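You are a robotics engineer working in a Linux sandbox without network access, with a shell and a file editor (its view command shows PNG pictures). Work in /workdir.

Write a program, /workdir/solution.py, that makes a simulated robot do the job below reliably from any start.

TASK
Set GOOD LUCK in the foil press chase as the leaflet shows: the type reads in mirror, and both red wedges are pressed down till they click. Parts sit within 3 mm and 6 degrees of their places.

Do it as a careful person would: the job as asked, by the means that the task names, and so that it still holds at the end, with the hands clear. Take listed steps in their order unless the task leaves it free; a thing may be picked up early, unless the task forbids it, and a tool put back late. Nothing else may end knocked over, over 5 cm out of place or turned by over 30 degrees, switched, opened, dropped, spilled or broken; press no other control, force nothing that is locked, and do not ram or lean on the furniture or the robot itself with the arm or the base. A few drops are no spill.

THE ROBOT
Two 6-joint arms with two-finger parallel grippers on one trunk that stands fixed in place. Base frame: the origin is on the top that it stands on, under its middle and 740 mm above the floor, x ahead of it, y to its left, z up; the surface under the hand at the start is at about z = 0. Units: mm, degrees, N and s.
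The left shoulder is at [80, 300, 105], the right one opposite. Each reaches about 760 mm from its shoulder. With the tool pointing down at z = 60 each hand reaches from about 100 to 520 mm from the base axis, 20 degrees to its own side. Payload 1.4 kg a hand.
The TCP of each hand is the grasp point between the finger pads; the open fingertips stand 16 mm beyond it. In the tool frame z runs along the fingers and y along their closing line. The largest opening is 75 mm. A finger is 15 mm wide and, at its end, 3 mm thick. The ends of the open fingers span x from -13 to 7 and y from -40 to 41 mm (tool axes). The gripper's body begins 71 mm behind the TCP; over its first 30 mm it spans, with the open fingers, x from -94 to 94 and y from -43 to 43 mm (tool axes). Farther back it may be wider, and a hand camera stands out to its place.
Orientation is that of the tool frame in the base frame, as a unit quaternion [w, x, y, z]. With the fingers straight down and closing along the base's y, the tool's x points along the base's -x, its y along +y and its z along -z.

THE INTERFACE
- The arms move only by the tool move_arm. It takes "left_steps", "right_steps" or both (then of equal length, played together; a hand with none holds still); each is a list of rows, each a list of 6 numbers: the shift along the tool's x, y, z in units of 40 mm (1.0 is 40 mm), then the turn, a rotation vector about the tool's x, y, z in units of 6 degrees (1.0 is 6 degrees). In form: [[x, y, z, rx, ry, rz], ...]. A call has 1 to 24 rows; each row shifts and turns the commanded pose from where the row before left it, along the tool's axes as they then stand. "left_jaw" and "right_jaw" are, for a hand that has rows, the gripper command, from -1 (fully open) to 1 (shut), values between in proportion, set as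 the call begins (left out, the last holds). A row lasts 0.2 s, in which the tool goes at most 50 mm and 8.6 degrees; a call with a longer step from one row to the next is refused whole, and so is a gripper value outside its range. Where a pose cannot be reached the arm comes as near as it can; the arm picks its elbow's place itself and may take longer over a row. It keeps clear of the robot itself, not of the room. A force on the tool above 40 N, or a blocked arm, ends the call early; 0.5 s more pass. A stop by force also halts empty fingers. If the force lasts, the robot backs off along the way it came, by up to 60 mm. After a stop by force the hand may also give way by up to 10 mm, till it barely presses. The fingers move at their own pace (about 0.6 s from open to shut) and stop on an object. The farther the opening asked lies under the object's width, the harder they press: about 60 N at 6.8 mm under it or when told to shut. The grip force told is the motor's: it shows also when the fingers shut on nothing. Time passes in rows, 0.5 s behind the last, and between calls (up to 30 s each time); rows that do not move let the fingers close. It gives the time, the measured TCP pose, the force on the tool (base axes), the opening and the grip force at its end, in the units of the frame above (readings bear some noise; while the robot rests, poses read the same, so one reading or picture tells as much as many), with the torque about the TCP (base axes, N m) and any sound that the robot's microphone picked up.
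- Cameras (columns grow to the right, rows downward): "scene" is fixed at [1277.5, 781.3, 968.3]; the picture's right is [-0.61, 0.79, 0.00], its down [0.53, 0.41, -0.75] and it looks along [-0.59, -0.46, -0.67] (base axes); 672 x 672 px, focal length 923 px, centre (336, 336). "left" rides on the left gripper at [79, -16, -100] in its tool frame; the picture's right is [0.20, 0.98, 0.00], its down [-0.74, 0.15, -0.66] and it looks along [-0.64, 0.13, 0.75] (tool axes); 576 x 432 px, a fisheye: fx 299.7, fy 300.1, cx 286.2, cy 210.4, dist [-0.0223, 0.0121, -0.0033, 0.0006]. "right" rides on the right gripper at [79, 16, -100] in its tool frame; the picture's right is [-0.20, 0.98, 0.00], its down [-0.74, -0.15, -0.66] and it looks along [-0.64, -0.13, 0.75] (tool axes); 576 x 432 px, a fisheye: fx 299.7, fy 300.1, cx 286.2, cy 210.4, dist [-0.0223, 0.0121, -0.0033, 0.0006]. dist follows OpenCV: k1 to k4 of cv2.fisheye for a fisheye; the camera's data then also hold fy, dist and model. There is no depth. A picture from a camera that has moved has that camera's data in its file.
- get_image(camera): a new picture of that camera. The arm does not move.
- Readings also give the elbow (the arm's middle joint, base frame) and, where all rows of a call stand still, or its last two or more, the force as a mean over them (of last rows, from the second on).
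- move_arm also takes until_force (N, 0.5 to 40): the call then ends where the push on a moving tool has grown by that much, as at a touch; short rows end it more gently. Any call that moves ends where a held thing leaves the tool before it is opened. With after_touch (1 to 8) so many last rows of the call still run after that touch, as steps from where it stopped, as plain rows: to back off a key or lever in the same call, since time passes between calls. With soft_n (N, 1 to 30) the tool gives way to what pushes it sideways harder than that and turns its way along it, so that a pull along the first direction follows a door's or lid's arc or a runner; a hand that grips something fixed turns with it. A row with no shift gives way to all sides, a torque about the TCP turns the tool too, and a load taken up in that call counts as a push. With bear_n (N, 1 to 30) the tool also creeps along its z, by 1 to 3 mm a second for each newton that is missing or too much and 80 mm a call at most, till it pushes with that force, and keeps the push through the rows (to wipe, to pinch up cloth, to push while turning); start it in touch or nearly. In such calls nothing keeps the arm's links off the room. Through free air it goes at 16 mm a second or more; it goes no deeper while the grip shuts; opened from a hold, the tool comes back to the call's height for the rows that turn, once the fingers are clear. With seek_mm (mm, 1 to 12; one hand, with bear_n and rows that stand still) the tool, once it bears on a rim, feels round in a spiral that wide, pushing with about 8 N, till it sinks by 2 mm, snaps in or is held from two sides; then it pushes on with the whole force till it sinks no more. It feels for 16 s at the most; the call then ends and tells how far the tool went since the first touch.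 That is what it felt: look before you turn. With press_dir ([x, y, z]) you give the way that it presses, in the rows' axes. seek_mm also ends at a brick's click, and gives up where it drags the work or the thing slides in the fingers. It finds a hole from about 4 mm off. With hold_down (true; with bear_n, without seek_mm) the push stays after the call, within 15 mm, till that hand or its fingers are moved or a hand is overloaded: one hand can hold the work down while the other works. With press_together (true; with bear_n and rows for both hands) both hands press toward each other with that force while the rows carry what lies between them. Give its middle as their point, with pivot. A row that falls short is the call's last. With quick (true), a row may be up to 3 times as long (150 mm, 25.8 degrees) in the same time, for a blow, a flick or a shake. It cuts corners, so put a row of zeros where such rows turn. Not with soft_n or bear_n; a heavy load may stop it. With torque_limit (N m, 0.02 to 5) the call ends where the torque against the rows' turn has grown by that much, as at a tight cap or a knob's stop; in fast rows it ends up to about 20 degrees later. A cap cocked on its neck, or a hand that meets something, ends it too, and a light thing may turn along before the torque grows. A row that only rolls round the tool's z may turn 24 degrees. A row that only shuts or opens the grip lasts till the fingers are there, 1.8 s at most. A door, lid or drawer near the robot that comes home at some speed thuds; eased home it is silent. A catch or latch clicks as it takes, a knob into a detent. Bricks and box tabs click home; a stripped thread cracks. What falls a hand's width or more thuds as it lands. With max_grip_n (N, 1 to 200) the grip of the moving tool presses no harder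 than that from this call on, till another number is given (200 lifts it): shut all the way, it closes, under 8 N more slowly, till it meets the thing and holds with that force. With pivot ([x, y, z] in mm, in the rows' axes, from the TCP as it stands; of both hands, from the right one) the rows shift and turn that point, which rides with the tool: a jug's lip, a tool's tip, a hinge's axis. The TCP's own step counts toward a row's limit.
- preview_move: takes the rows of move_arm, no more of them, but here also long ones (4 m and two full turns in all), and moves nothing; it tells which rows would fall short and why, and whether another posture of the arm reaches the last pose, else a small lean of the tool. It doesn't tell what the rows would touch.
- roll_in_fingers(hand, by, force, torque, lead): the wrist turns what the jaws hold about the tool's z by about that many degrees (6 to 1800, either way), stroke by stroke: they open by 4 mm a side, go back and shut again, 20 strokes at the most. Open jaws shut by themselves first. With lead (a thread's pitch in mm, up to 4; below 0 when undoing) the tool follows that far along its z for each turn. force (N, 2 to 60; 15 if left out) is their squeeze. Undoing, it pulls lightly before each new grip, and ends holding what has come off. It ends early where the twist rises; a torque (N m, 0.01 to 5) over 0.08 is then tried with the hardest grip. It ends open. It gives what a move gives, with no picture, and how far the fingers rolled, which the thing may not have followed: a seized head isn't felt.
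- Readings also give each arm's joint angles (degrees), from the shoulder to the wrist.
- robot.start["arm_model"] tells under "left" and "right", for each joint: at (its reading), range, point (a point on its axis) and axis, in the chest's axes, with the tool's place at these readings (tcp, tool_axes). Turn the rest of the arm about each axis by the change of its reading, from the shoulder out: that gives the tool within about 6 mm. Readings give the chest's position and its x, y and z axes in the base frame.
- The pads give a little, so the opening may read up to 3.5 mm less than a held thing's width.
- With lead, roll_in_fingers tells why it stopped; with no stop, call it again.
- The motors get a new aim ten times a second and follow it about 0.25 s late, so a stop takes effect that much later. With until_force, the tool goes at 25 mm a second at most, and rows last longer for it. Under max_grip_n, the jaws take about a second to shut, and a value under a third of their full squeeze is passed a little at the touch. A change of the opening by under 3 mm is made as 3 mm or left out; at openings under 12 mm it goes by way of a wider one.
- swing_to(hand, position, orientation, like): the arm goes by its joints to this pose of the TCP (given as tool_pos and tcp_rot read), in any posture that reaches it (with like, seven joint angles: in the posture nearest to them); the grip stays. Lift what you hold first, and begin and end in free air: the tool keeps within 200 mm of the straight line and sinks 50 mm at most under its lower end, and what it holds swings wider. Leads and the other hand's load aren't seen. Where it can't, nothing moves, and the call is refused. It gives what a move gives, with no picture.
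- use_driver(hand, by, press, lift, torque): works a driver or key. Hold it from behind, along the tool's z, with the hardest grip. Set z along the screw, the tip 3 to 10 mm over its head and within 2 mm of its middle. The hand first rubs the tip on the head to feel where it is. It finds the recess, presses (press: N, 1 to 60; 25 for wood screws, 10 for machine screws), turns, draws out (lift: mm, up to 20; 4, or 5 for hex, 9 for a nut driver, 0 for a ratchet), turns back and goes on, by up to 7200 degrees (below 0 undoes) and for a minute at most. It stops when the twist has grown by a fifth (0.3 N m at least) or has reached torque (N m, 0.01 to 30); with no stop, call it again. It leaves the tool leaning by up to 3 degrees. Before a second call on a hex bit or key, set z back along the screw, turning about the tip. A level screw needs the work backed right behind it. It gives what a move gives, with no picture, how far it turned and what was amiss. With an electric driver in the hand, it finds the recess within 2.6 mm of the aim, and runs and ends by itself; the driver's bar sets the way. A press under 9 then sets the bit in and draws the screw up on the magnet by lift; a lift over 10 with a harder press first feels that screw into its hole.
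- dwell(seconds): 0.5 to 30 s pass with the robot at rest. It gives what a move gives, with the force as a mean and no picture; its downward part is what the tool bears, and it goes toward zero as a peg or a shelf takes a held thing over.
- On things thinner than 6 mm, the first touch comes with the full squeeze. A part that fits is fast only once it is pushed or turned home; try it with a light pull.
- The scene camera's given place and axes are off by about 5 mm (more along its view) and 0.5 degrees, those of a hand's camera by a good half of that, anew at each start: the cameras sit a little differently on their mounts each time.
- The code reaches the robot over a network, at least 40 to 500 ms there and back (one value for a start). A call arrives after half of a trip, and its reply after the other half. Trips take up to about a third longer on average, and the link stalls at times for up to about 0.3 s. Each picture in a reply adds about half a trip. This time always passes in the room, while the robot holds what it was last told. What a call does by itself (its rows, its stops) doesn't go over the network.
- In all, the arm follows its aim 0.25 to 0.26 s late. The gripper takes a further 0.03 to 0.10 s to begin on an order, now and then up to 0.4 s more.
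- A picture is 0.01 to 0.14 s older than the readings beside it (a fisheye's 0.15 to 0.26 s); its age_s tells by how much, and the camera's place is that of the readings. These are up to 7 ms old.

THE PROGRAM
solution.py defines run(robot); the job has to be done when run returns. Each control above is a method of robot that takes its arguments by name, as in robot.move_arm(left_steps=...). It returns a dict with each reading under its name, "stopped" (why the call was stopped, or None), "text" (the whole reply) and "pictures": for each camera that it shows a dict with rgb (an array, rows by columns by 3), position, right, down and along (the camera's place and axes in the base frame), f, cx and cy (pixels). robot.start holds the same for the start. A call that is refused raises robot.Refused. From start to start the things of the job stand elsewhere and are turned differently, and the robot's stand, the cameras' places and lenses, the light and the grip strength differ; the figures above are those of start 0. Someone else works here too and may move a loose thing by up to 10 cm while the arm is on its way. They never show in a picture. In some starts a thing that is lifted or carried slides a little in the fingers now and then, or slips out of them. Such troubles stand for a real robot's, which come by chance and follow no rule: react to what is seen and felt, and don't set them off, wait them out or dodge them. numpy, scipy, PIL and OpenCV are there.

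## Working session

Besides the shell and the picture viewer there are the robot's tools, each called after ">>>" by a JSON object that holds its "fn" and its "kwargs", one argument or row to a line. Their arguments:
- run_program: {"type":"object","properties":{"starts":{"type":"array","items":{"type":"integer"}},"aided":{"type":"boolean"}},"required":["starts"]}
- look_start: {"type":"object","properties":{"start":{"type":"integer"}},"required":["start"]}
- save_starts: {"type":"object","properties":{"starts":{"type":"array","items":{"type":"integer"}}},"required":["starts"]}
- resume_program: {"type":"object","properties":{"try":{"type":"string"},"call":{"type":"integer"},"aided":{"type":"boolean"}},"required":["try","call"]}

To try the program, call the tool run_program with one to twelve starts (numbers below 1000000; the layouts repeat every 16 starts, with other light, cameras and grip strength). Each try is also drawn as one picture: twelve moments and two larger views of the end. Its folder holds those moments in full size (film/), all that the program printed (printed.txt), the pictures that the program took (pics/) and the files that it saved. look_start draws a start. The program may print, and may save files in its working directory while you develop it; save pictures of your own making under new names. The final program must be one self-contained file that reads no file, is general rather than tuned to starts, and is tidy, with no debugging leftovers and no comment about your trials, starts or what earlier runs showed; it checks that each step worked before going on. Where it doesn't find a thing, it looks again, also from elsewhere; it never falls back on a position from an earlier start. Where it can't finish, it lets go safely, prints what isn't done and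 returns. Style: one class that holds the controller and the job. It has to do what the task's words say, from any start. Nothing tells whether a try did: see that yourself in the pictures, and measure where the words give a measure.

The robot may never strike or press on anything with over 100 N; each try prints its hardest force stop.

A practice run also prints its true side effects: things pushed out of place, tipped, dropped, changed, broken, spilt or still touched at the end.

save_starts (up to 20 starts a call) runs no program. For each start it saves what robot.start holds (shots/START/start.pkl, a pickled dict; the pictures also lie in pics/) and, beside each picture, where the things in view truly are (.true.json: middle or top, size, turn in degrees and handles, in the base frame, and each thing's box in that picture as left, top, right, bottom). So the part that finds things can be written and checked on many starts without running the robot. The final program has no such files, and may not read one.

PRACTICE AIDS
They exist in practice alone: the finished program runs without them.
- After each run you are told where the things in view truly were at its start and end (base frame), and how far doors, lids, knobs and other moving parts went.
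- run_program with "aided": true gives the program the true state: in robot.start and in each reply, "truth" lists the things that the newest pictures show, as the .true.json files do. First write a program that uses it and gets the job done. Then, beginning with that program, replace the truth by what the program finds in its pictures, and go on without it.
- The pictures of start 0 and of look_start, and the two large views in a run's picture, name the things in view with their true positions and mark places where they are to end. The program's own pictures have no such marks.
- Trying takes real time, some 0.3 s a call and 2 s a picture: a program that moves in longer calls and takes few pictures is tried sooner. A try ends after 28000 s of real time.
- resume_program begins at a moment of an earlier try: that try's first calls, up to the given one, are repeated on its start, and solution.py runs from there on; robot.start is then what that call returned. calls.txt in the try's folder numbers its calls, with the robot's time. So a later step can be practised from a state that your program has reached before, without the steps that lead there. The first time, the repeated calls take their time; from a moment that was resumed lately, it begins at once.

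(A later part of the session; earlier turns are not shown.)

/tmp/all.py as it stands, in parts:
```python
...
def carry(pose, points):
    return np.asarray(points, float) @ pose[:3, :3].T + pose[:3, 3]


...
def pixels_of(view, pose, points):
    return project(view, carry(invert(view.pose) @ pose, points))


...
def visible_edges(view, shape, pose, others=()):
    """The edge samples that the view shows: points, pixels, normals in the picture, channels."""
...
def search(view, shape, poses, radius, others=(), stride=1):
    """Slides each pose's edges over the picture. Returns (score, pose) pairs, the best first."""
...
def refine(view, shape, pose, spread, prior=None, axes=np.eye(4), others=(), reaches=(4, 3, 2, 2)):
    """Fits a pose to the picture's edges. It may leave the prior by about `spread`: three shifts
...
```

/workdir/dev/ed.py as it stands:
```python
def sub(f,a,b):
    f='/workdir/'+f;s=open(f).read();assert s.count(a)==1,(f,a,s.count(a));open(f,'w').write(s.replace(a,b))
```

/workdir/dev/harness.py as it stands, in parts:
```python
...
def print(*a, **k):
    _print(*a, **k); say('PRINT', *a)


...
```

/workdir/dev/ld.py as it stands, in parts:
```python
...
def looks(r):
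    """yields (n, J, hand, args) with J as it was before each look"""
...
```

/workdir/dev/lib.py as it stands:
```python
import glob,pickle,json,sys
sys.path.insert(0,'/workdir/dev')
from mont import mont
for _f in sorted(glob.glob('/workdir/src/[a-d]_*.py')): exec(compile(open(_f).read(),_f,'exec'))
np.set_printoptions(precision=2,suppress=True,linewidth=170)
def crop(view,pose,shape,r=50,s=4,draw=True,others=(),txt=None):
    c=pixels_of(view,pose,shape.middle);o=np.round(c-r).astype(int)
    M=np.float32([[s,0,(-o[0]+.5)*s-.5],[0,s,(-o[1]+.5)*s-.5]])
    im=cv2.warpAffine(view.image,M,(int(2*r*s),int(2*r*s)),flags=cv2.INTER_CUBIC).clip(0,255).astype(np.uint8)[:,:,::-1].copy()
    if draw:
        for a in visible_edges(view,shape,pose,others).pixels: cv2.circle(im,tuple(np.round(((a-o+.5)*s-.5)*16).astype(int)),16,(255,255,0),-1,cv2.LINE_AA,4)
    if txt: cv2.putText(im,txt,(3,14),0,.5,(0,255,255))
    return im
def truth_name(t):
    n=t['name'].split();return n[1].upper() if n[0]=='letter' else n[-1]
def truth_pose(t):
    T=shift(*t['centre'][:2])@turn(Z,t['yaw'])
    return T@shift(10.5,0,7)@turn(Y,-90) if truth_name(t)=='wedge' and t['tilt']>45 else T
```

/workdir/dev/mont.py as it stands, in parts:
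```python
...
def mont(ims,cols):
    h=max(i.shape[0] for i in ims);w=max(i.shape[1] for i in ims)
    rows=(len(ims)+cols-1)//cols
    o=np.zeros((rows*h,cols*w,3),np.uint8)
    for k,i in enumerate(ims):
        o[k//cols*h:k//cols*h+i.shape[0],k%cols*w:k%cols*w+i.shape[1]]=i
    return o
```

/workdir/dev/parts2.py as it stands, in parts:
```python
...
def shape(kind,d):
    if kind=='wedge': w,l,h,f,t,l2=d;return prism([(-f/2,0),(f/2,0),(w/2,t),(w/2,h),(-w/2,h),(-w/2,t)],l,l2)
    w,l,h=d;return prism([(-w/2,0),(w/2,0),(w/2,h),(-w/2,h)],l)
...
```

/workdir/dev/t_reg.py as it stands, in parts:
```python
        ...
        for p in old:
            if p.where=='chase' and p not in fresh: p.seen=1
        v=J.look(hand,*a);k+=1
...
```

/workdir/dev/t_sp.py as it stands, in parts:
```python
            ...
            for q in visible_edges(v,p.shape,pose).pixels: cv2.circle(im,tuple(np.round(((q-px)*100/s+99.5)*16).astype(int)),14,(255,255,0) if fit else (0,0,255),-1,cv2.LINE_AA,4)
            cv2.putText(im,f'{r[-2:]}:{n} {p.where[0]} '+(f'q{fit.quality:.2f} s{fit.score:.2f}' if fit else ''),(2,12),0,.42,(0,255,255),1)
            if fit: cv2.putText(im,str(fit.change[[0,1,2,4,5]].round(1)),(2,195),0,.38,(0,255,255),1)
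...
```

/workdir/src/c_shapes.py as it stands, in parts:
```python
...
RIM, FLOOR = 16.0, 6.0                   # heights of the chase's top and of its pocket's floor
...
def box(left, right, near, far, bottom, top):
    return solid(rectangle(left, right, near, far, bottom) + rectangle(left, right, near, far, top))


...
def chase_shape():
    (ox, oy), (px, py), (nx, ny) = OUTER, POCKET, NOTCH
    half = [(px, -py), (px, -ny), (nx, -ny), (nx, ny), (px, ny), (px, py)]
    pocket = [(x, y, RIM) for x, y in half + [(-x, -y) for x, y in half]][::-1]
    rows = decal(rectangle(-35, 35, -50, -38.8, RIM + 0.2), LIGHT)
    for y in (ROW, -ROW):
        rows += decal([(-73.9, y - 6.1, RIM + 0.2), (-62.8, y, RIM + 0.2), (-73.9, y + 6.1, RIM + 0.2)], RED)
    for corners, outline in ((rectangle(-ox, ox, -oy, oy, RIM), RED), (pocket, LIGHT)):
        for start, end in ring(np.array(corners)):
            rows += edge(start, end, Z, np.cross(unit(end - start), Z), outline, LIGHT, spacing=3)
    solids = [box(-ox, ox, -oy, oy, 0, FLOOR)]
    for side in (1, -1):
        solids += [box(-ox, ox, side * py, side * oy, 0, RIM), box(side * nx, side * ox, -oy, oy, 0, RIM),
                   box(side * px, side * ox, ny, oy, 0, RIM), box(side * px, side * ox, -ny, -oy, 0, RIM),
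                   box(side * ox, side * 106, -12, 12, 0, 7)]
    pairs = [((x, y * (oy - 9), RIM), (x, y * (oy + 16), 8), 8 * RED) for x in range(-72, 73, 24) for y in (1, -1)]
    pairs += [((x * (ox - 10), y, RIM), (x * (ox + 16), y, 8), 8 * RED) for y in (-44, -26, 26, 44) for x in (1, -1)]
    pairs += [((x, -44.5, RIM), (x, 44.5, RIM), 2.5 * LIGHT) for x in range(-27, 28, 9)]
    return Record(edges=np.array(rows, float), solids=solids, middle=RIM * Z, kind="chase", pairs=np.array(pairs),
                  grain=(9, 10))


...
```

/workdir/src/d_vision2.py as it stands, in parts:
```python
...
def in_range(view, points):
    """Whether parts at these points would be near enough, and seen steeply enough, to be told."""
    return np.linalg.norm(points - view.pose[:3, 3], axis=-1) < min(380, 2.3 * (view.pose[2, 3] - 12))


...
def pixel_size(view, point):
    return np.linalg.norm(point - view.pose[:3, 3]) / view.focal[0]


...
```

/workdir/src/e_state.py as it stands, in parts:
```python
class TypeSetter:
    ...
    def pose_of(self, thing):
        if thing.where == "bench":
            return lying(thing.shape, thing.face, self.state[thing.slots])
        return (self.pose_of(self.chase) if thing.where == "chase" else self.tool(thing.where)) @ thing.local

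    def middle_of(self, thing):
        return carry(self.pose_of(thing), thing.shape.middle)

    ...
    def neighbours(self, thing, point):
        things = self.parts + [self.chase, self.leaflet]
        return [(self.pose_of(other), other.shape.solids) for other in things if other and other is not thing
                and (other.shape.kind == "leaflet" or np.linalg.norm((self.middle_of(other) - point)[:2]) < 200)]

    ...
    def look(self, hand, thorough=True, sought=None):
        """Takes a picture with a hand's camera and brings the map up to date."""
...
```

```bash
cd /workdir && sed -i 's/and p not in fresh: p.seen=1/and not any(p is o for o in fresh): p.seen=1/' dev/t_reg.py && python dev/build.py && cat dev/build.py dev/py dev/ld.py dev/t_plan.py dev/tr.sh dev/v.py && (W=1500 timeout 550 dev/py dev/t_reg.py 018_start31 018_start16 > /tmp/r1.txt 2>&1 & W=1500 timeout 550 dev/py dev/t_reg.py 018_start20 018_start18 > /tmp/r2.txt 2>&1; wait; cat /tmp/r1.txt /tmp/r2.txt | cut -c1-1500)
```

```text
1967 lines
"""build.py [final] | [exp=FILE] [ck=RUN/ck/N.bin]"""
import sys,glob,base64,os
a=dict(x.split('=') if '=' in x else (x,1) for x in sys.argv[1:])
s=''.join(open(f).read() for f in sorted(glob.glob('/workdir/src/[a-z]_*.py')))
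if 'final' not in a:
    s+=open('/workdir/dev/harness.py').read()
    if 'exp' in a: s+='\n\n'+open(a['exp']).read()
    if 'ck' in a: s+=f"\nSTATE={base64.b64encode(open(a['ck'],'rb').read())!r}\nSTATE_CALL={int(os.path.basename(a['ck'])[:-4])}\n"
    else: s+='\nSTATE=None\n'
open('/workdir/solution.py','w').write(s);compile(s,'solution.py','exec');print(len(s.splitlines()),'lines')
#!/bin/bash
# runs a script with ld.py loaded, output capped
f=$1; shift; (echo "exec(open('/workdir/dev/ld.py').read())"; cat $f) > /tmp/_run_$$.py
python /tmp/_run_$$.py "$@" > /tmp/_out_$$.txt 2> /tmp/_err_$$.txt; cut -c1-${W:-200} /tmp/_out_$$.txt | ${T:-head} -n ${N:-60}; tail -n 6 /tmp/_err_$$.txt | cut -c1-200; rm -f /tmp/_run_$$.py /tmp/_out_$$.txt /tmp/_err_$$.txt
import sys,glob,pickle,time
sys.path.insert(0,'/workdir/dev')
from mont import mont
open('/tmp/all.py','w').write(''.join(open(f).read() for f in sorted(glob.glob('/workdir/src/[a-z]_*.py'))));exec(compile(open('/tmp/all.py').read(),'/tmp/all.py','exec'))
_src=dict(globals())
exec(compile(open('/workdir/dev/harness.py').read(),'/workdir/dev/harness.py','exec'))
TRACE_FILE='/dev/stdout';DBG='/tmp/dbg'
print=_print
def say(*a,**k): print(*a)
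def checkpoint(J): pass
def rundir(r): return sorted(glob.glob(f'/workdir/runs/{r}*'))[-1]
def unstrip(r):
    r=dict(r);r['pictures']={c:{**p,'rgb':cv2.imdecode(p['rgb'],1)} for c,p in r.get('pictures',{}).items()};return r
class Replay:
    class Refused(Exception): pass
    def __init__(s,r,n=None):
        s.log=pickle.load(open(rundir(r)+'/log.pkl','rb'));s.start=unstrip(s.log[0][2])
        cks=[int(f.split('/')[-1][:-4]) for f in glob.glob(rundir(r)+'/ck/*.bin')]
        src=open(rundir(r)+'/solution.py').read()
        s.base=int(src.split('STATE_CALL=')[-1]) if 'STATE_CALL=' in src else 0
        s.n=s.base if n is None else n
    def at(s,n): return s.log[n-s.base]
    def __getattr__(s,name):
        def call(**k):
            s.n+=1;nm,kk,r=s.at(s.n)
            assert nm==name,(s.n,nm,name)
            return unstrip(r)
        return call
def load(r,n=None):
    R=Replay(r,n);J=TypeSetter(R)
    if n is not None: thaw(J,open(f'{rundir(r)}/ck/{n}.bin','rb').read())
    return J
def goto(J,n):
    """takes the readings of the last move before call n"""
    k=n-1
    while J.robot.at(k)[0] in ('get_image','preview_move'): k-=1
    J.take_reply(J.robot.at(k)[2]);J.robot.n=n-1
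    for h in SIDE: J.jaw[h]=J.reply[h+'_opening']

def looks(r):
    """yields (n, J, hand, args) with J as it was before each look"""
    global SAVE_LOOKS
    SAVE_LOOKS=False
    R=Replay(r);J=TypeSetter(R)
    for n,(blob,hand,a) in pickle.load(open(rundir(r)+'/looks.pkl','rb')).items():
        thaw(J,blob);R.n=n-1;R.log[n-R.base]
        yield n,J,hand,[(J.parts[x[0]] if x else None) if isinstance(x,list) else x for x in a]
from lib import *
import time
exec(''.join(open(f).read() for f in sorted(glob.glob('src/[e-h]_*.py'))))
CH={0:(449,165,180),1:(234,5,-90),2:(282,4,-90),3:(341,-220,-45),4:(286,-1,-90),5:(291,57,-90),6:(295,-198,-90),7:(285,91,-90),8:(286,42,-90),9:(281,6,-90),10:(272,0,-90),11:(407,-115,0),12:(284,0,-90),13:(447,159,180),14:(225,0,-90),15:(278,1,-90)}
def setup(n):
    S=pickle.load(open(f'shots/{n}/start.pkl','rb'))
    class R: start=S
    J=TypeSetter(R);J.outlook=dict(left=1,right=1);J.scanned[:]=True
    J.chase=J.new_thing('chase',CHASE,shift(*CH[n][:2])@turn(Z,CH[n][2]));seen=[]
    for c in ('scene','left','right'):
        for t in json.load(open(f'shots/{n}/pics/000_{c}.true.json'))['things']:
            if t['centre'] in seen: continue
            seen.append(t['centre']);nm=truth_name(t)
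            if nm=='leaflet':
                if not J.leaflet: J.leaflet=J.new_thing('leaflet',LEAFLET,shift(*t['centre'][:2])@turn(Z,t['yaw'])@shift(0,-96.5))
            else: J.parts.append(J.new_thing(nm,SHAPES[nm],truth_pose(t)))
    return J
if __name__=='__main__':
  for n in map(int,sys.argv[1:]):
    J=setup(n);out=[];t0=time.time();tot=0
    for name,seat in seats():
        c=[p for p in J.parts if p.name==name and p.where=='bench']
        if not c: out.append(name+':absent');continue
        p=c[0];s=name+':'
        for k in range(5):
            for skew in (0,15,-15,30,-30,42,-42):
                m=J.plan(p,seat,skew)
                if m: break
            if not m: s+=f'FAIL{J.middle_of(p)[:2].round()}';break
            T=J.pose_of(p)@m.grasp;tot+=1
            s+=f"{m.hand[0]}{np.degrees(np.arcsin(T[2,0])):.0f}"+(f's{skew}' if skew else '')+' '
            if m.seats: break
            J.lay(p,m.goal)
        p.where='chase';p.local=seat;out.append(s)
    print(n,tot,round(time.time()-t0),'| '.join(out),flush=True)
#!/bin/bash
# tr.sh [run-prefix] [grep-pattern] : trace without the map dump, at most $N lines
d=$(ls -d /workdir/runs/${1}* | tail -1); echo $d; grep -v -E '^    \S+ (bench|chase) [0-9]|^    (left|right|chase) \[|checkpoint' $d/trace.txt | grep -E "${2:-.}" | cut -c1-${W:-170} | ${T:-head} -n ${N:-70}
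import sys,glob,cv2
sys.path.insert(0,'/workdir/dev')
from mont import mont
d=sorted(glob.glob(f'/workdir/runs/{sys.argv[1]}*'))[-1];ims=[]
for a in sys.argv[2:]:
    n,*c=a.split(':');im=cv2.imread(f'{d}/dbg/{int(n):04d}.jpg')
    if c:
        x,y,r=map(int,c[0].split(',')) if c[0] else (576,380,260)
        im=cv2.resize(im[max(0,y-r):y+r,max(0,x-r):x+r],(640,640),interpolation=cv2.INTER_CUBIC);cv2.putText(im,n,(3,22),0,.8,(0,255,255),2)
    elif len(sys.argv)>3: im=cv2.resize(im,None,fx=.6,fy=.6,interpolation=cv2.INTER_AREA)
    ims.append(im)
cv2.imwrite('/workdir/dev/m0.png',mont(ims,min(len(ims),2 if len(ims)<5 else 3)))
018_start31 99 51 23:+spacer0[465 209] 109:-spacer[ 279 -356] 114:-spacer[464 215] 116:-spacer[466 206] 153:+spacer0[ 203 -378] 294:+L0[178   2] 305:+L0[178   1] 305:-U[179   2] 314:+L0[177   1] 314:-U[179   2] 323:+L0[178   1] 323:-U[179   2] 332:+L0[178   1] 332:-U[179   2] 341:+L0[178   1] 341:-U[179   2] 350:+L0[178   1] 350:-U[179   2] 359:+L0[178   1] 359:-U[179   2] 368:+L0[178   1] 368:-U[179   2] 377:+L0[177   1] 377:-U[179   2] 386:+L0[177   1] 386:-U[179   2] 395:+L0[177   1] 395:-T[172  -2] 404:+L0[177   1] 404:-U[179   2]
    81:bar unseen 104:spacer unseen 179:spacer[-0.3  0.5  0.3  1.1 -1.5] 203:G[-0.6  0.7 -0.7  0.2 -0.4] 226:O[-0.4  0.2  0.3  0.   1.5] 250:O[-0.5  0.8 -0.3 -0.7  1.3] 278:D[-0.8  1.3 -0.4 -1.1  0.7]
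018_start16 23 11 10:+U0[106  77] 14:+T0[232 139] 56:-bar[724 232] 58:-bar[762 251] 80:-bar[725 226] 94:-bar[774 249] 106:-bar[770 248]
   
018_start20 131 43
    47:bar unseen 71:spacer unseen 96:spacer unseen 161:G[-0.6  1.6  0.5  0.2  1.3] 187:O[-0.3  1.1  0.6 -1.   1.6] 210:O[-0.6  0.7  0.3 -0.7  1.8] 236:D[-0.8  0.6 -0.4 -0.5  0.7] 329:L[-0.4  1.8  0.6 -0.3  0.2] 332:L[-0.3  1.6  0.4 -0.2  0.2] 334:L unseen 400:L[-0.5  1.9  0.3 -0.3  0.3] 403:L[-0.6  1.9 -0.1 -0.7  0.4] 405:L unseen 423:L[-0.5  2.5  0.5 -0.7  0.1] 426:L[-0.6  2.1  0.  -0.7  0.1] 428:L unseen 446:L[-0.7  2.5 -0.1 -0.2  0. ] 449:L[-0.7  2.3 -0.2 -0.6  0.5] 451:L unseen 469:L[-0.6  2.3 -0.1 -0.3  0.3] 472:L[-0.8  2.6 -0.7 -0.5  0.4] 474:L unseen 492:L[-0.5  2.4  0.1 -0.5  0.2] 495:L[-0.6  2.4 -0.  -0.5  0. ] 497:L unseen 515:L[-0.7  2.5 -0.1 -0.7  0. ] 518:L[-0.8  2.7 -0.4 -0.4  0.4] 520:L unseen 538:L[-0.5  2.3  0.2 -0.2  0.3] 541:L[-0.8  2.5 -0.4 -0.6  0.1] 543:L unseen 561:L[-0.4  2.6  0.2 -0.5 -0.1] 564:L[-0.6  2.7 -0.3 -0.8  0.2] 566:L unseen 584:L[-0.6  2.7  0.2 -0.4  0.1] 587:L[-0.6  2.7  0.1 -0.1  0.2] 589:L unseen 607:L[-0.6  3.   0.2 -0.4  0.2]
018_start18 45 29 87:-spacer[ 173 -216] 120:+spacer1[ 176 -166] 120:-spacer[ 183 -108] 149:+spacer0[ -20 -269]
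    49:bar[-0.2 -0.6 -1.4 -0.3  0.1] 75:spacer unseen
```

```bash
cd /workdir && cat > dev/t_x.py <<'EOF'
# re-runs given looks offline and draws overlays: t_x.py RUN:n ...
def say(*a,**k): print(*a)
ims=[]
want={}
for a in sys.argv[1:]:
    r,n=a.split(':');want.setdefault(r,[]).append(int(n))
for r in want:
    for n,J,hand,a in looks(r):
        if n not in want[r]: continue
        fresh=[p for p in J.parts if p.where=='chase' and p.seat is None]
        for p in J.parts:
            if p.where=='chase' and not any(p is o for o in fresh): p.seen=1
        v=J.look(hand,*a)
        im=cv2.imread(f'/tmp/dbg/{n:04d}.jpg')
        p=(fresh or [J.chase])[0]
        c=(pixels_of(v,J.pose_of(p),p.shape.middle)*2).astype(int);R_=230
        im=cv2.copyMakeBorder(im,R_,R_,R_,R_,0)[c[1]:c[1]+2*R_,c[0]:c[0]+2*R_]
        raw=cv2.resize(v.image.astype(np.uint8)[...,::-1],None,fx=2,fy=2,interpolation=cv2.INTER_CUBIC)
        raw=cv2.copyMakeBorder(raw,R_,R_,R_,R_,0)[c[1]:c[1]+2*R_,c[0]:c[0]+2*R_]
        im=im.copy();cv2.putText(im,f'{r[-2:]}:{n}',(3,22),0,.8,(0,255,255),2);ims+= [im]
cv2.imwrite('/workdir/dev/m0.png',mont(ims,3))
EOF
dev/py dev/t_x.py 018_start31:81 018_start31:104 018_start20:47 018_start20:71 018_start20:96 018_start18:75
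```

```text
  [81] look right [287.1  18.6  56.8]h-90 C L C wedge L K O   0.4s
  [104] look right [308.4 -84.6  72.7]h-90 C L    0.2s
  [47] look left [283.1   2.1  57.6]h91 C L spacer O U   0.3s
  [71] look right [302.5 -80.5  67.4]h-90 C L    0.2s
  [96] look right [258.4 -83.1  69.3]h-90 C L    0.2s
  [75] look right [302.2 -82.2  67.8]h-90 C L U   0.2s
```

View /workdir/dev/m0.png

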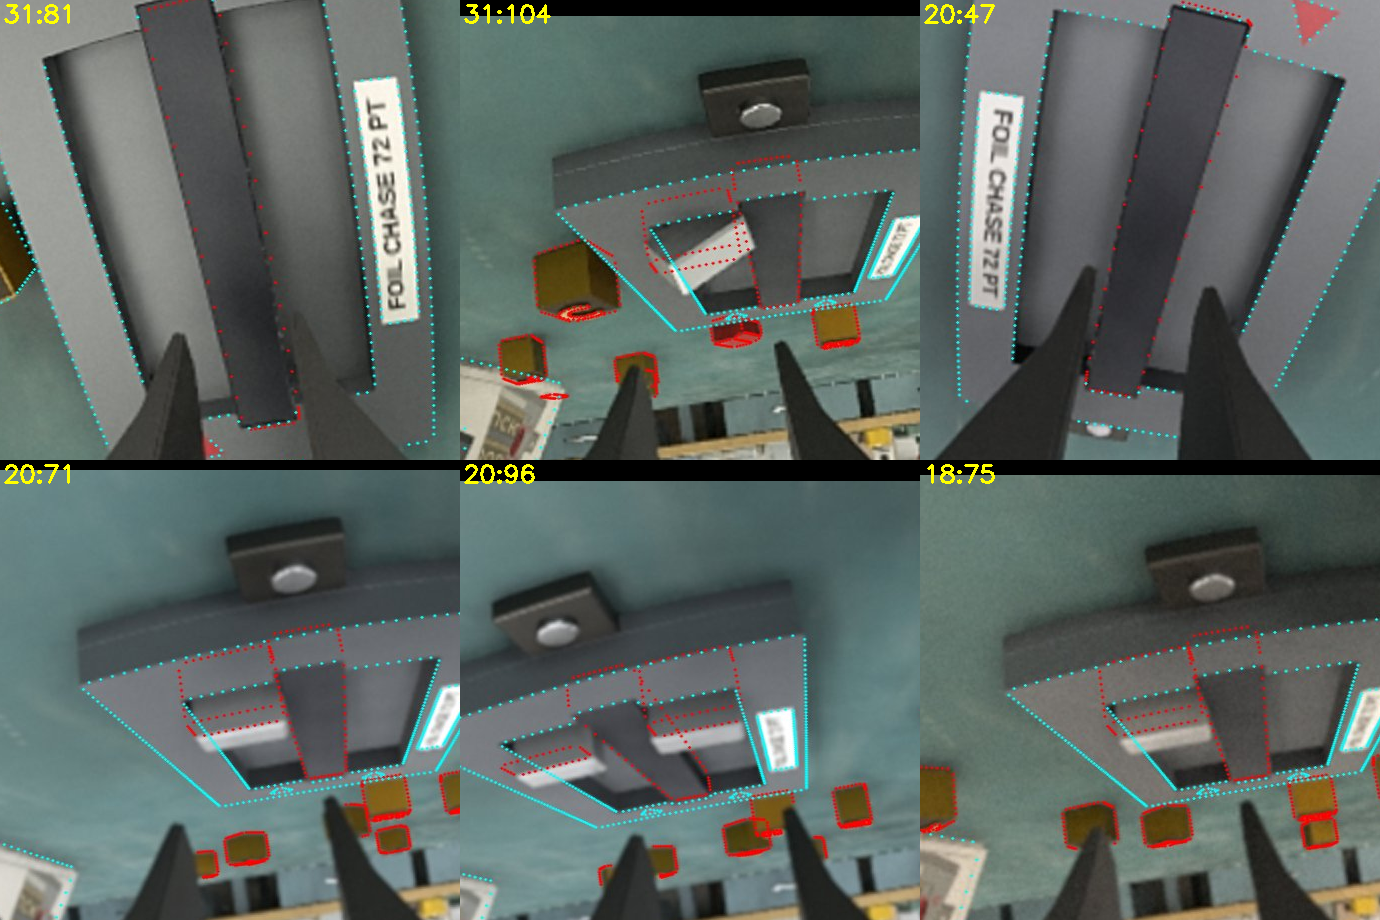

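```bash
cd /workdir && cat > dev/t_y.py <<'EOF'
def say(*a,**k): pass
want={}
for a in sys.argv[1:]:
    r,n=a.split(':');want.setdefault(r,[]).append(int(n))
_bf=best_fit
def best_fit(view, shape, poses, slack, spread, others, prior=None, tries=3, axes=np.eye(4), least=0.45):
    if sys._getframe(1).f_code.co_name=='find_seated':
        radius = int(np.clip(slack / pixel_size(view, carry(poses[0], shape.middle)), 2, 70))
        print(shape.kind,'radius',radius)
        for s, pose in search(view, shape, poses, radius, others, stride=1 + (radius > 14))[:tries]:
            fit = refine(view, shape, pose, spread, prior, axes, others,reaches=(7, 5, 3, 2, 2) if radius > 30 else (3, 2, 2))
            if fit: print('  ',round(s,2),fit.change.round(1),'q',round(fit.quality,2),'n',fit.count,'sh',round(fit.share,2),'score',[round(score,2) for score, _ in search(view, shape, [fit.pose], 0, others)])
    return _bf(view, shape, poses, slack, spread, others, prior, tries, axes, least)
for r in want:
    for n,J,hand,a in looks(r):
        if n not in want[r]: continue
        fresh=[p for p in J.parts if p.where=='chase' and p.seat is None]
        for p in J.parts:
            if p.where=='chase' and not any(p is o for o in fresh): p.seen=1
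        print('---',r,n);v=J.look(hand,*a)
        for p in fresh: print('share',visible_edges(v,p.shape,J.pose_of(p),J.neighbours(p,J.middle_of(p))).share,in_range(v,J.middle_of(p)),v.pose[:3,3])
EOF
dev/py dev/t_y.py 018_start31:81 018_start31:104 018_start20:47 018_start20:71 018_start20:96 018_start18:75
```

```text
--- 018_start31 81
bar radius 5
   0.69 [-0.   1.1  0.3 -0.4 -0.   0.1] q 1.0 n 14 sh 0.23 score [np.float32(0.28)]
   0.69 [-0.   1.1  0.3 -0.4 -0.   0.1] q 1.0 n 14 sh 0.23 score [np.float32(0.28)]
   0.68 [-0.   1.1  0.3 -0.4 -0.   0.1] q 0.54 n 13 sh 0.39 score [np.float32(0.28)]
share 0.41935483870967744 True [273.14 -53.49 167.89]
--- 018_start31 104
share 0.6610169491525424 False [ 292.07 -216.41   82.71]
--- 018_start20 47
share 0.22580645161290322 True [268.25  89.97 153.35]
--- 018_start20 71
share 0.559322033898305 False [ 285.96 -204.62   78.94]
--- 018_start20 96
share 0.559322033898305 False [ 241.47 -207.21   79.73]
--- 018_start18 75
share 0.559322033898305 False [ 281.4  -208.21   79.01]
```

```bash
cd /workdir && cat dev/ed.py && python - <<'EOF'
exec(open('/workdir/dev/ed.py').read())
sub('src/c_shapes.py','solids = [box(-ox, ox, -oy, oy, 0, FLOOR)]','solids = [box(-ox, ox, -oy, oy, 0, FLOOR - 2)]')
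EOF
dev/py dev/t_y.py 018_start31:81 018_start20:47 018_start18:49 018_start20:161 018_start20:329; cd dev; timeout 500 python t_plan.py 0 2 3 13 2>&1 | cut -c1-300 | tail
```

```text
def sub(f,a,b):
    f='/workdir/'+f;s=open(f).read();assert s.count(a)==1,(f,a,s.count(a));open(f,'w').write(s.replace(a,b))
--- 018_start31 81
bar radius 5
   0.63 [-0.   1.1  0.3 -0.5  0.3  0.2] q 0.59 n 20 sh 0.55 score [np.float32(0.3)]
   0.63 [-0.   1.1  0.3 -0.7 -0.2  0.1] q 0.63 n 24 sh 0.61 score [np.float32(0.33)]
   0.63 [-0.   1.1  0.3 -0.7 -0.2  0.1] q 0.63 n 24 sh 0.61 score [np.float32(0.33)]
share 0.5645161290322581 True [273.14 -53.49 167.89]
--- 018_start20 47
bar radius 5
   0.62 [ 0.  -0.3 -0.  -0.2 -0.1  0.6] q 0.82 n 18 sh 0.35 score [np.float32(0.53)]
   0.6 [ 0.  -0.2 -0.1  0.2 -0.5  0.5] q 0.81 n 17 sh 0.34 score [np.float32(0.5)]
   0.6 [ 0.  -0.2 -0.1  0.4 -0.8  0.4] q 0.8 n 16 sh 0.32 score [np.float32(0.5)]
share 0.3548387096774194 True [268.25  89.97 153.35]
--- 018_start20 161
spacer radius 5
   0.71 [-2.1 -0.1  0.1 -0.   0.2  0.1] q 0.93 n 25 sh 0.46 score [np.float32(0.58)]
   0.71 [-2.1 -0.1  0.1 -0.   0.2  0.1] q 0.93 n 25 sh 0.46 score [np.float32(0.58)]
   0.59 [-2.1 -0.1  0.1 -0.   0.2  0.1] q 0.93 n 25 sh 0.46 score [np.float32(0.58)]
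spacer radius 5
   0.68 [-10.3  -0.2   0.   -0.3   0.7  -1.1] q 0.69 n 31 sh 0.76 score [np.float32(0.56)]
   0.66 [-10.3  -0.2   0.1  -0.2   0.7  -1.1] q 0.73 n 32 sh 0.75 score [np.float32(0.56)]
   0.38 [ 1.7  1.4 -0.1 -0.4  0.  -1.3] q 0.58 n 19 sh 0.56 score [np.float32(0.29)]
type radius 5
   0.8 [ 0.4  0.3  0.7  0.1 -1.4  1.3] q 0.97 n 66 sh 0.72 score [np.float32(0.81)]
   0.8 [ 0.4  0.3  0.7  0.3 -1.4  1.2] q 0.97 n 65 sh 0.71 score [np.float32(0.81)]
   0.8 [ 0.4  0.3  0.7  0.3 -1.4  1.2] q 0.97 n 65 sh 0.71 score [np.float32(0.81)]
bar radius 4
   0.6 [ 0.  -0.3 -0.1  0.  -0.  -0.2] q 0.88 n 14 sh 0.26 score [np.float32(0.53)]
   0.55 [-0.7 -0.3 -0.   0.1  0.  -0.1] q 0.89 n 16 sh 0.29 score [np.float32(0.49)]
   0.52 [-0.8 -0.3 -0.   0.1  0.  -0.2] q 0.89 n 17 sh 0.31 score [np.float32(0.48)]
share 0.7157894736842105 True [ 286.28 -118.52  165.75]
--- 018_start20 329
spacer radius 5
   0.54 [ 5.  -1.  -0.2  0.1  0.  -0.2] q 0.36 n 12 sh 0.56 score [np.float32(0.54)]
   0.54 [ 6.9 -0.8 -0.2  0.3 -0.1  0.3] q 0.61 n 20 sh 0.56 score [np.float32(0.46)]
   0.46 [ 0.9 -0.9 -0.1  0.1  0.1 -0.1] q 0.56 n 20 sh 0.61 score [np.float32(0.42)]
type radius 5
   0.75 [-0.1  0.9  1.2  0.4 -3.1  0. ] q 0.84 n 57 sh 0.83 score [np.float32(0.79)]
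   0.75 [-0.1  0.9  1.2  0.4 -3.1  0. ] q 0.84 n 57 sh 0.83 score [np.float32(0.79)]
   0.67 [-0.1  0.9  1.2  0.4 -3.1  0. ] q 0.85 n 57 sh 0.82 score [np.float32(0.79)]
spacer radius 5
   0.75 [ 0.3  0.1 -0.  -0.2  0.   0.2] q 0.76 n 16 sh 0.66 score [np.float32(0.65)]
   0.7 [ 0.3  0.  -0.  -0.1  0.   0.1] q 0.81 n 17 sh 0.66 score [np.float32(0.65)]
   0.66 [ 0.3  0.5 -0.1 -0.7  0.   0.3] q 0.76 n 16 sh 0.66 score [np.float32(0.65)]
type radius 5
   0.82 [ 0.2 -0.4  0.1  0.4  0.3  0.2] q 1.0 n 53 sh 0.56 score [np.float32(0.82)]
   0.81 [ 0.2 -0.4  0.1  0.4  0.3  0.2] q 1.0 n 53 sh 0.56 score [np.float32(0.82)]
   0.81 [ 0.2 -0.4  0.1  0.4  0.3  0.2] q 1.0 n 53 sh 0.56 score [np.float32(0.82)]
type radius 4
   0.83 [ 0.  -0.2  0.   0.3  0.1  0.1] q 0.98 n 55 sh 0.57 score [np.float32(0.83)]
   0.83 [ 0.  -0.2  0.   0.3  0.1  0.1] q 0.98 n 55 sh 0.57 score [np.float32(0.83)]
   0.83 [ 0.  -0.2  0.   0.3  0.1  0.1] q 1.0 n 56 sh 0.57 score [np.float32(0.83)]
bar radius 4
share 0.7317073170731707 True [ 239.76 -114.27  165.72]
--- 018_start18 49
bar radius 5
   0.61 [-0.   1.5  0.2  0.1  0.9  0.4] q 0.86 n 24 sh 0.45 score [np.float32(0.51)]
   0.61 [-0.   1.5  0.2  0.1  0.9  0.4] q 0.86 n 24 sh 0.45 score [np.float32(0.51)]
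   0.54 [-0.   1.5  0.2  0.2  1.1  0.5] q 0.89 n 24 sh 0.44 score [np.float32(0.54)]
share 0.5967741935483871 True [270.57  66.19 169.69]
Traceback (most recent call last):
  File "/workdir/dev/t_plan.py", line 20, in <module>
    J=setup(n);out=[];t0=time.time();tot=0
  File "/workdir/dev/t_plan.py", line 6, in setup
    S=pickle.load(open(f'shots/{n}/start.pkl','rb'))
                  ~~~~^^^^^^^^^^^^^^^^^^^^^^^^^^^^^
FileNotFoundError: [Errno 2] No such file or directory: 'shots/0/start.pkl'
```

```bash
cd /workdir && python dev/build.py && (timeout 500 python dev/t_plan.py 0 2 2>&1 | cut -c1-300 | tail -4 & timeout 500 python dev/t_plan.py 3 13 2>&1 | cut -c1-300 | tail -4; wait)
```

```text
1967 lines
3 18 26 bar:r-5 | spacer:r-10 | spacer:r-5 | G:r-10 | O:r-5 | O:r0 | D:r-35 r0 | L:r-5 | U:r-15 r5 | C:r5 | K:r5 | wedge:r-45 r-50 r0 | wedge:r-50 r0 
13 18 18 bar:l-20 | spacer:l0 | spacer:l0 | G:l-20 | O:l-5 | O:l-5 | D:l-10 | L:l-40 l0 | U:l-5 | C:FAIL[753. 182.]| K:l-50 l-5 | wedge:l0 l-50 l-10 | wedge:l5 l-50 l-10 
0 19 24 bar:FAIL[796. 248.]| spacer:l0 | spacer:l0 | G:l-20 l0 | O:l-45 l-5 | O:l-5 | D:l-10 | L:l-5 l0 | U:absent| C:l-30 l-5 | K:l-50s15 l-5 | wedge:l20 r-50 l-10 | wedge:r-50 l-10 
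2 19 28 bar:l5 | spacer:l40s-15 l-5 | spacer:r0 | G:l0 | O:r-10 | O:r-5 | D:r-5 | L:l-15 | U:r0 r0 | C:l-15 | K:l5 | wedge:r0 r-50 r-10 | wedge:r0 r-50 r0 
```

>>> {"fn": "run_program", "kwargs": {
  "starts": [33,34,35,37,38,45]
}}

```text
start 33: the program ran to its end; ended at 690 s after 448 calls; force stops 0; side effects: none; picture: runs/019_start33/film.png
truly, at the start (base frame, mm): line spacing bar middle [338.0, 232.0, 5.0], turned -6.0 degrees; end spacer middle [340.0, -314.0, 10.0], turned 30.0 degrees; letter o type block middle [312.0, 132.0, 12.0], turned 108.0 degrees; letter o type block middle [137.0, 110.0, 12.0], turned 176.0 degrees; letter d type block middle [387.0, -148.0, 12.0], turned -97.0 degrees; end spacer middle [349.0, 5.0, 10.0], turned 83.0 degrees; letter l type block middle [138.0, 173.0, 12.0], turned -34.0 degrees; letter u type block middle [108.0, -31.0, 12.0], turned -105.0 degrees; letter c type block middle [304.0, 385.0, 12.0], turned 88.0 degrees; letter k type block middle [264.0, 137.0, 12.0], turned -112.0 degrees; locking wedge middle [316.0, -144.0, 7.0], turned -35.0 degrees; locking wedge middle [352.0, 75.0, 7.0], turned 108.0 degrees; letter t type block middle [260.0, -220.0, 12.0], turned -94.0 degrees; letter e type block middle [200.0, 160.0, 12.0], turned -90.0 degrees; leaflet middle [557.0, -31.0, 133.0], turned -97.0 degrees
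truly, at the end (base frame, mm): line spacing bar middle [235.0, 0.0, 11.0], turned -90.0 degrees; end spacer middle [257.0, -52.0, 16.0], turned 90.0 degrees; letter g type block middle [257.0, -35.0, 18.0], turned -90.0 degrees; letter o type block middle [257.0, 10.0, 18.0], turned 90.0 degrees; letter o type block middle [257.0, -13.0, 18.0], turned -90.0 degrees; letter d type block middle [257.0, 32.0, 18.0], turned -90.0 degrees; end spacer middle [213.0, -52.0, 16.0], turned 90.0 degrees; letter l type block middle [213.0, -37.0, 18.0], turned -90.0 degrees; letter u type block middle [213.0, -15.0, 18.0], turned -90.0 degrees; letter c type block middle [213.0, 7.0, 18.0], turned -90.0 degrees; letter k type block middle [213.0, 32.0, 18.0], turned -90.0 degrees; locking wedge middle [213.0, 51.0, 17.0], turned 90.0 degrees; locking wedge middle [257.0, 51.0, 17.0], turned -90.0 degrees; letter t type block middle [260.0, -220.0, 12.0], turned -94.0 degrees; letter e type block middle [200.0, 160.0, 12.0], turned -90.0 degrees; leaflet middle [557.0, -31.0, 133.0], turned -97.0 degrees
GOOD LUCK is set, and both wedges have clicked.

start 34: the program ran to its end; ended at 1083 s after 617 calls; force stops 0; side effects: none; picture: runs/019_start34/film.png
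truly, at the start (base frame, mm): line spacing bar middle [153.0, 199.0, 5.0], turned 23.0 degrees; end spacer middle [143.0, -279.0, 10.0], turned -128.0 degrees; letter g type block middle [384.0, 130.0, 12.0], turned 94.0 degrees; letter o type block middle [202.0, 130.0, 12.0], turned -171.0 degrees; letter o type block middle [149.0, 82.0, 12.0], turned -154.0 degrees; letter d type block middle [192.0, -320.0, 12.0], turned -116.0 degrees; end spacer middle [150.0, -17.0, 10.0], turned -30.0 degrees; letter l type block middle [346.0, 175.0, 12.0], turned -51.0 degrees; letter u type block middle [228.0, -121.0, 12.0], turned 82.0 degrees; letter c type block middle [420.0, 1.0, 12.0], turned 31.0 degrees; letter k type block middle [234.0, 343.0, 12.0], turned -16.0 degrees; locking wedge middle [411.0, -81.0, 7.0], turned 122.0 degrees; locking wedge middle [408.0, -288.0, 7.0], turned 159.0 degrees; letter t type block middle [310.0, -220.0, 12.0], turned -94.0 degrees; letter e type block middle [250.0, 160.0, 12.0], turned -90.0 degrees; leaflet middle [589.0, -33.0, 133.0], turned -85.0 degrees
truly, at the end (base frame, mm): line spacing bar middle [285.0, 0.0, 11.0], turned -90.0 degrees; end spacer middle [263.0, -52.0, 16.0], turned -90.0 degrees; letter g type block middle [307.0, -35.0, 18.0], turned -90.0 degrees; letter o type block middle [307.0, -13.0, 18.0], turned -90.0 degrees; letter o type block middle [307.0, 10.0, 18.0], turned -90.0 degrees; letter d type block middle [307.0, 32.0, 18.0], turned -90.0 degrees; end spacer middle [307.0, -52.0, 16.0], turned 90.0 degrees; letter l type block middle [263.0, -37.0, 18.0], turned -90.0 degrees; letter u type block middle [263.0, -15.0, 18.0], turned -90.0 degrees; letter c type block middle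 [263.0, 7.0, 18.0], turned -90.0 degrees; letter k type block middle [263.0, 31.0, 18.0], turned -90.0 degrees; locking wedge middle [261.0, 50.0, 19.0], turned -90.0 degrees; locking wedge middle [307.0, 51.0, 17.0], turned 90.0 degrees; letter t type block middle [310.0, -220.0, 12.0], turned -94.0 degrees; letter e type block middle [250.0, 160.0, 12.0], turned -90.0 degrees; leaflet middle [589.0, -33.0, 133.0], turned -85.0 degrees
Stopped at the wedge: it did not click. Not done: wedge

start 35: the program ran to its end; ended at 1448 s after 843 calls; force stops 0; side effects: none; picture: runs/019_start35/film.png
truly, at the start (base frame, mm): line spacing bar middle [204.0, 118.0, 5.0], turned -29.0 degrees; end spacer middle [449.0, -510.0, 10.0], turned 30.0 degrees; letter g type block middle [308.0, -87.0, 12.0], turned 57.0 degrees; letter o type block middle [112.0, -30.0, 12.0], turned -150.0 degrees; letter o type block middle [466.0, -347.0, 12.0], turned -165.0 degrees; end spacer middle [460.0, -158.0, 10.0], turned -2.0 degrees; letter l type block middle [162.0, -111.0, 12.0], turned 34.0 degrees; letter u type block middle [555.0, -245.0, 12.0], turned -148.0 degrees; letter c type block middle [497.0, -187.0, 12.0], turned -74.0 degrees; letter k type block middle [352.0, -57.0, 12.0], turned 169.0 degrees; locking wedge middle [707.0, -346.0, 7.0], turned 90.0 degrees; locking wedge middle [473.0, -560.0, 7.0], turned -27.0 degrees; letter t type block middle [516.0, -361.0, 12.0], turned -49.0 degrees; letter e type block middle [205.0, -134.0, 12.0], turned -45.0 degrees; leaflet middle [520.0, 59.0, 133.0], turned -51.0 degrees
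truly, at the end (base frame, mm): line spacing bar middle [343.0, -222.0, 11.0], turned -45.0 degrees; end spacer middle [364.0, -276.0, 16.0], turned -45.0 degrees; letter g type block middle [383.0, -232.0, 18.0], turned -45.0 degrees; letter o type block middle [352.0, -200.0, 18.0], turned -45.0 degrees; letter o type block middle [368.0, -216.0, 18.0], turned -45.0 degrees; letter d type block middle [336.0, -184.0, 18.0], turned -45.0 degrees; end spacer middle [396.0, -244.0, 16.0], turned -45.0 degrees; letter l type block middle [354.0, -264.0, 18.0], turned -45.0 degrees; letter u type block middle [338.0, -249.0, 18.0], turned -45.0 degrees; letter c type block middle [322.0, -233.0, 18.0], turned -45.0 degrees; letter k type block middle [301.0, -211.0, 18.0], turned -45.0 degrees; locking wedge middle [707.0, -346.0, 7.0], turned 90.0 degrees; locking wedge middle [473.0, -560.0, 7.0], turned -27.0 degrees; letter e type block middle [205.0, -134.0, 12.0], turned -45.0 degrees; letter t type block middle [516.0, -361.0, 12.0], turned -49.0 degrees; leaflet middle [520.0, 59.0, 133.0], turned -51.0 degrees
Stopped at the K: it would not go in, the K slipped out of the fingers, it was not found. Not done: K, wedge, wedge

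start 37: the program ran to its end; ended at 1230 s after 793 calls; force stops 0; side effects: none; picture: runs/019_start37/film.png
truly, at the start (base frame, mm): line spacing bar middle [435.0, 276.0, 5.0], turned -69.0 degrees; end spacer middle [461.0, -74.0, 10.0], turned 178.0 degrees; letter g type block middle [332.0, 164.0, 12.0], turned -175.0 degrees; letter o type block middle [432.0, 89.0, 12.0], turned -143.0 degrees; letter o type block middle [428.0, 19.0, 12.0], turned -8.0 degrees; letter d type block middle [450.0, 152.0, 12.0], turned 134.0 degrees; end spacer middle [323.0, -114.0, 10.0], turned 35.0 degrees; letter l type block middle [130.0, 30.0, 12.0], turned -72.0 degrees; letter u type block middle [180.0, -312.0, 12.0], turned -125.0 degrees; letter c type block middle [343.0, 306.0, 12.0], turned -61.0 degrees; letter k type block middle [208.0, 275.0, 12.0], turned 107.0 degrees; locking wedge middle [383.0, 105.0, 7.0], turned 79.0 degrees; locking wedge middle [376.0, 16.0, 7.0], turned 32.0 degrees; letter t type block middle [310.0, -170.0, 12.0], turned -94.0 degrees; letter e type block middle [250.0, 210.0, 12.0], turned -90.0 degrees; leaflet middle [605.0, 23.0, 133.0], turned -97.0 degrees
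truly, at the end (base frame, mm): line spacing bar middle [285.0, 50.0, 11.0], turned -90.0 degrees; end spacer middle [263.0, -2.0, 16.0], turned 90.0 degrees; letter g type block middle [307.0, 15.0, 18.0], turned -90.0 degrees; letter o type block middle [307.0, 60.0, 18.0], turned 90.0 degrees; letter o type block middle [307.0, 37.0, 18.0], turned 90.0 degrees; letter d type block middle [307.0, 82.0, 18.0], turned -90.0 degrees; end spacer middle [307.0, -2.0, 16.0], turned 90.0 degrees; letter l type block middle [263.0, 13.0, 18.0], turned -90.0 degrees; letter u type block middle [263.0, 35.0, 18.0], turned -90.0 degrees; letter c type block middle [263.0, 57.0, 18.0], turned -90.0 degrees; letter k type block middle [263.0, 81.0, 18.0], turned -90.0 degrees; locking wedge middle [310.0, 101.0, 21.0], turned 91.0 degrees; locking wedge middle [203.0, -41.0, 7.0], turned -45.0 degrees; letter e type block middle [250.0, 210.0, 12.0], turned -90.0 degrees; letter t type block middle [310.0, -170.0, 12.0], turned -94.0 degrees
Stopped at the wedge: it did not click. Not done: wedge, wedge

start 38: the program ran to its end; ended at 1206 s after 623 calls; force stops 1, the hardest at 42 N; side effects: none; picture: runs/019_start38/film.png
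truly, at the start (base frame, mm): line spacing bar middle [126.0, -69.0, 5.0], turned 91.0 degrees; end spacer middle [373.0, -320.0, 10.0], turned -36.0 degrees; letter g type block middle [330.0, -336.0, 12.0], turned 103.0 degrees; letter o type block middle [300.0, 166.0, 12.0], turned -97.0 degrees; letter o type block middle [217.0, -102.0, 12.0], turned -66.0 degrees; letter d type block middle [261.0, -463.0, 12.0], turned 83.0 degrees; end spacer middle [142.0, -241.0, 10.0], turned -102.0 degrees; letter l type block middle [391.0, -147.0, 12.0], turned -136.0 degrees; letter u type block middle [442.0, -254.0, 12.0], turned -41.0 degrees; letter c type block middle [138.0, 68.0, 12.0], turned 83.0 degrees; letter k type block middle [204.0, -37.0, 12.0], turned 148.0 degrees; locking wedge middle [426.0, -374.0, 7.0], turned 112.0 degrees; locking wedge middle [199.0, -548.0, 7.0], turned 119.0 degrees; letter t type block middle [310.0, -420.0, 12.0], turned -94.0 degrees; leaflet middle [611.0, -250.0, 133.0], turned -78.0 degrees; letter e type block middle [250.0, -40.0, 12.0], turned -90.0 degrees
truly, at the end (base frame, mm): line spacing bar middle [285.0, -200.0, 11.0], turned 90.0 degrees; end spacer middle [307.0, -252.0, 16.0], turned -90.0 degrees; letter g type block middle [307.0, -235.0, 18.0], turned -90.0 degrees; letter o type block middle [307.0, -190.0, 18.0], turned -90.0 degrees; letter o type block middle [307.0, -213.0, 18.0], turned -90.0 degrees; letter d type block middle [307.0, -168.0, 18.0], turned -90.0 degrees; end spacer middle [263.0, -252.0, 16.0], turned -90.0 degrees; letter l type block middle [263.0, -237.0, 18.0], turned -90.0 degrees; letter u type block middle [263.0, -215.0, 18.0], turned -90.0 degrees; letter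 c type block middle [263.0, -193.0, 18.0], turned -90.0 degrees; letter k type block middle [263.0, -169.0, 18.0], turned -91.0 degrees; locking wedge middle [373.0, -174.0, 11.0], turned -101.0 degrees; locking wedge middle [307.0, -149.0, 17.0], turned 91.0 degrees; letter t type block middle [310.0, -420.0, 12.0], turned -94.0 degrees; letter e type block middle [250.0, -40.0, 12.0], turned -90.0 degrees; leaflet middle [611.0, -250.0, 133.0], turned -78.0 degrees
Stopped at the wedge: it did not get into its seat. Not done: wedge

start 45: the program ran to its end; ended at 698 s after 373 calls; force stops 0; side effects: type k is still touched; picture: runs/019_start45/film.png
truly, at the start (base frame, mm): line spacing bar middle [589.0, 315.0, 5.0], turned -9.0 degrees; end spacer middle [309.0, 220.0, 10.0], turned 20.0 degrees; letter g type block middle [514.0, 72.0, 12.0], turned 160.0 degrees; letter o type block middle [449.0, 331.0, 12.0], turned -107.0 degrees; letter o type block middle [471.0, 287.0, 12.0], turned 73.0 degrees; letter d type block middle [230.0, 323.0, 12.0], turned 87.0 degrees; end spacer middle [307.0, 115.0, 10.0], turned 172.0 degrees; letter l type block middle [659.0, 187.0, 12.0], turned 104.0 degrees; letter u type block middle [65.0, 123.0, 12.0], turned -174.0 degrees; letter c type block middle [753.0, 182.0, 12.0], turned 179.0 degrees; letter k type block middle [711.0, 153.0, 12.0], turned 99.0 degrees; locking wedge middle [113.0, 43.0, 7.0], turned 131.0 degrees; locking wedge middle [137.0, 183.0, 7.0], turned -154.0 degrees; leaflet middle [440.0, -133.0, 133.0], turned 171.0 degrees; letter t type block middle [230.0, 140.0, 12.0], turned 176.0 degrees; letter e type block middle [610.0, 200.0, 12.0],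 turned 180.0 degrees
truly, at the end (base frame, mm): line spacing bar middle [450.0, 165.0, 11.0], turned 0.0 degrees; end spacer middle [398.0, 187.0, 16.0], turned 0.0 degrees; letter g type block middle [415.0, 143.0, 18.0], turned -180.0 degrees; letter o type block middle [460.0, 143.0, 18.0], turned -180.0 degrees; letter o type block middle [437.0, 143.0, 18.0], turned -180.0 degrees; letter d type block middle [483.0, 143.0, 18.0], turned -180.0 degrees; end spacer middle [398.0, 143.0, 16.0], turned -180.0 degrees; letter l type block middle [413.0, 187.0, 18.0], turned -180.0 degrees; letter u type block middle [435.0, 186.0, 18.0], turned -180.0 degrees; letter c type block middle [458.0, 187.0, 18.0], turned -180.0 degrees; letter k type block middle [287.0, 338.0, 140.0], turned 102.0 degrees; locking wedge middle [113.0, 43.0, 7.0], turned 131.0 degrees; locking wedge middle [137.0, 183.0, 7.0], turned -154.0 degrees; letter t type block middle [230.0, 140.0, 12.0], turned 176.0 degrees; leaflet middle [440.0, -133.0, 133.0], turned 171.0 degrees; leaflet middle [450.0, -571.0, 133.0], turned 0.0 degrees
Stopped at the K: no room to put it down, no place for the K. Not done: K, wedge, wedge
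While drawing back: no place for the K
```

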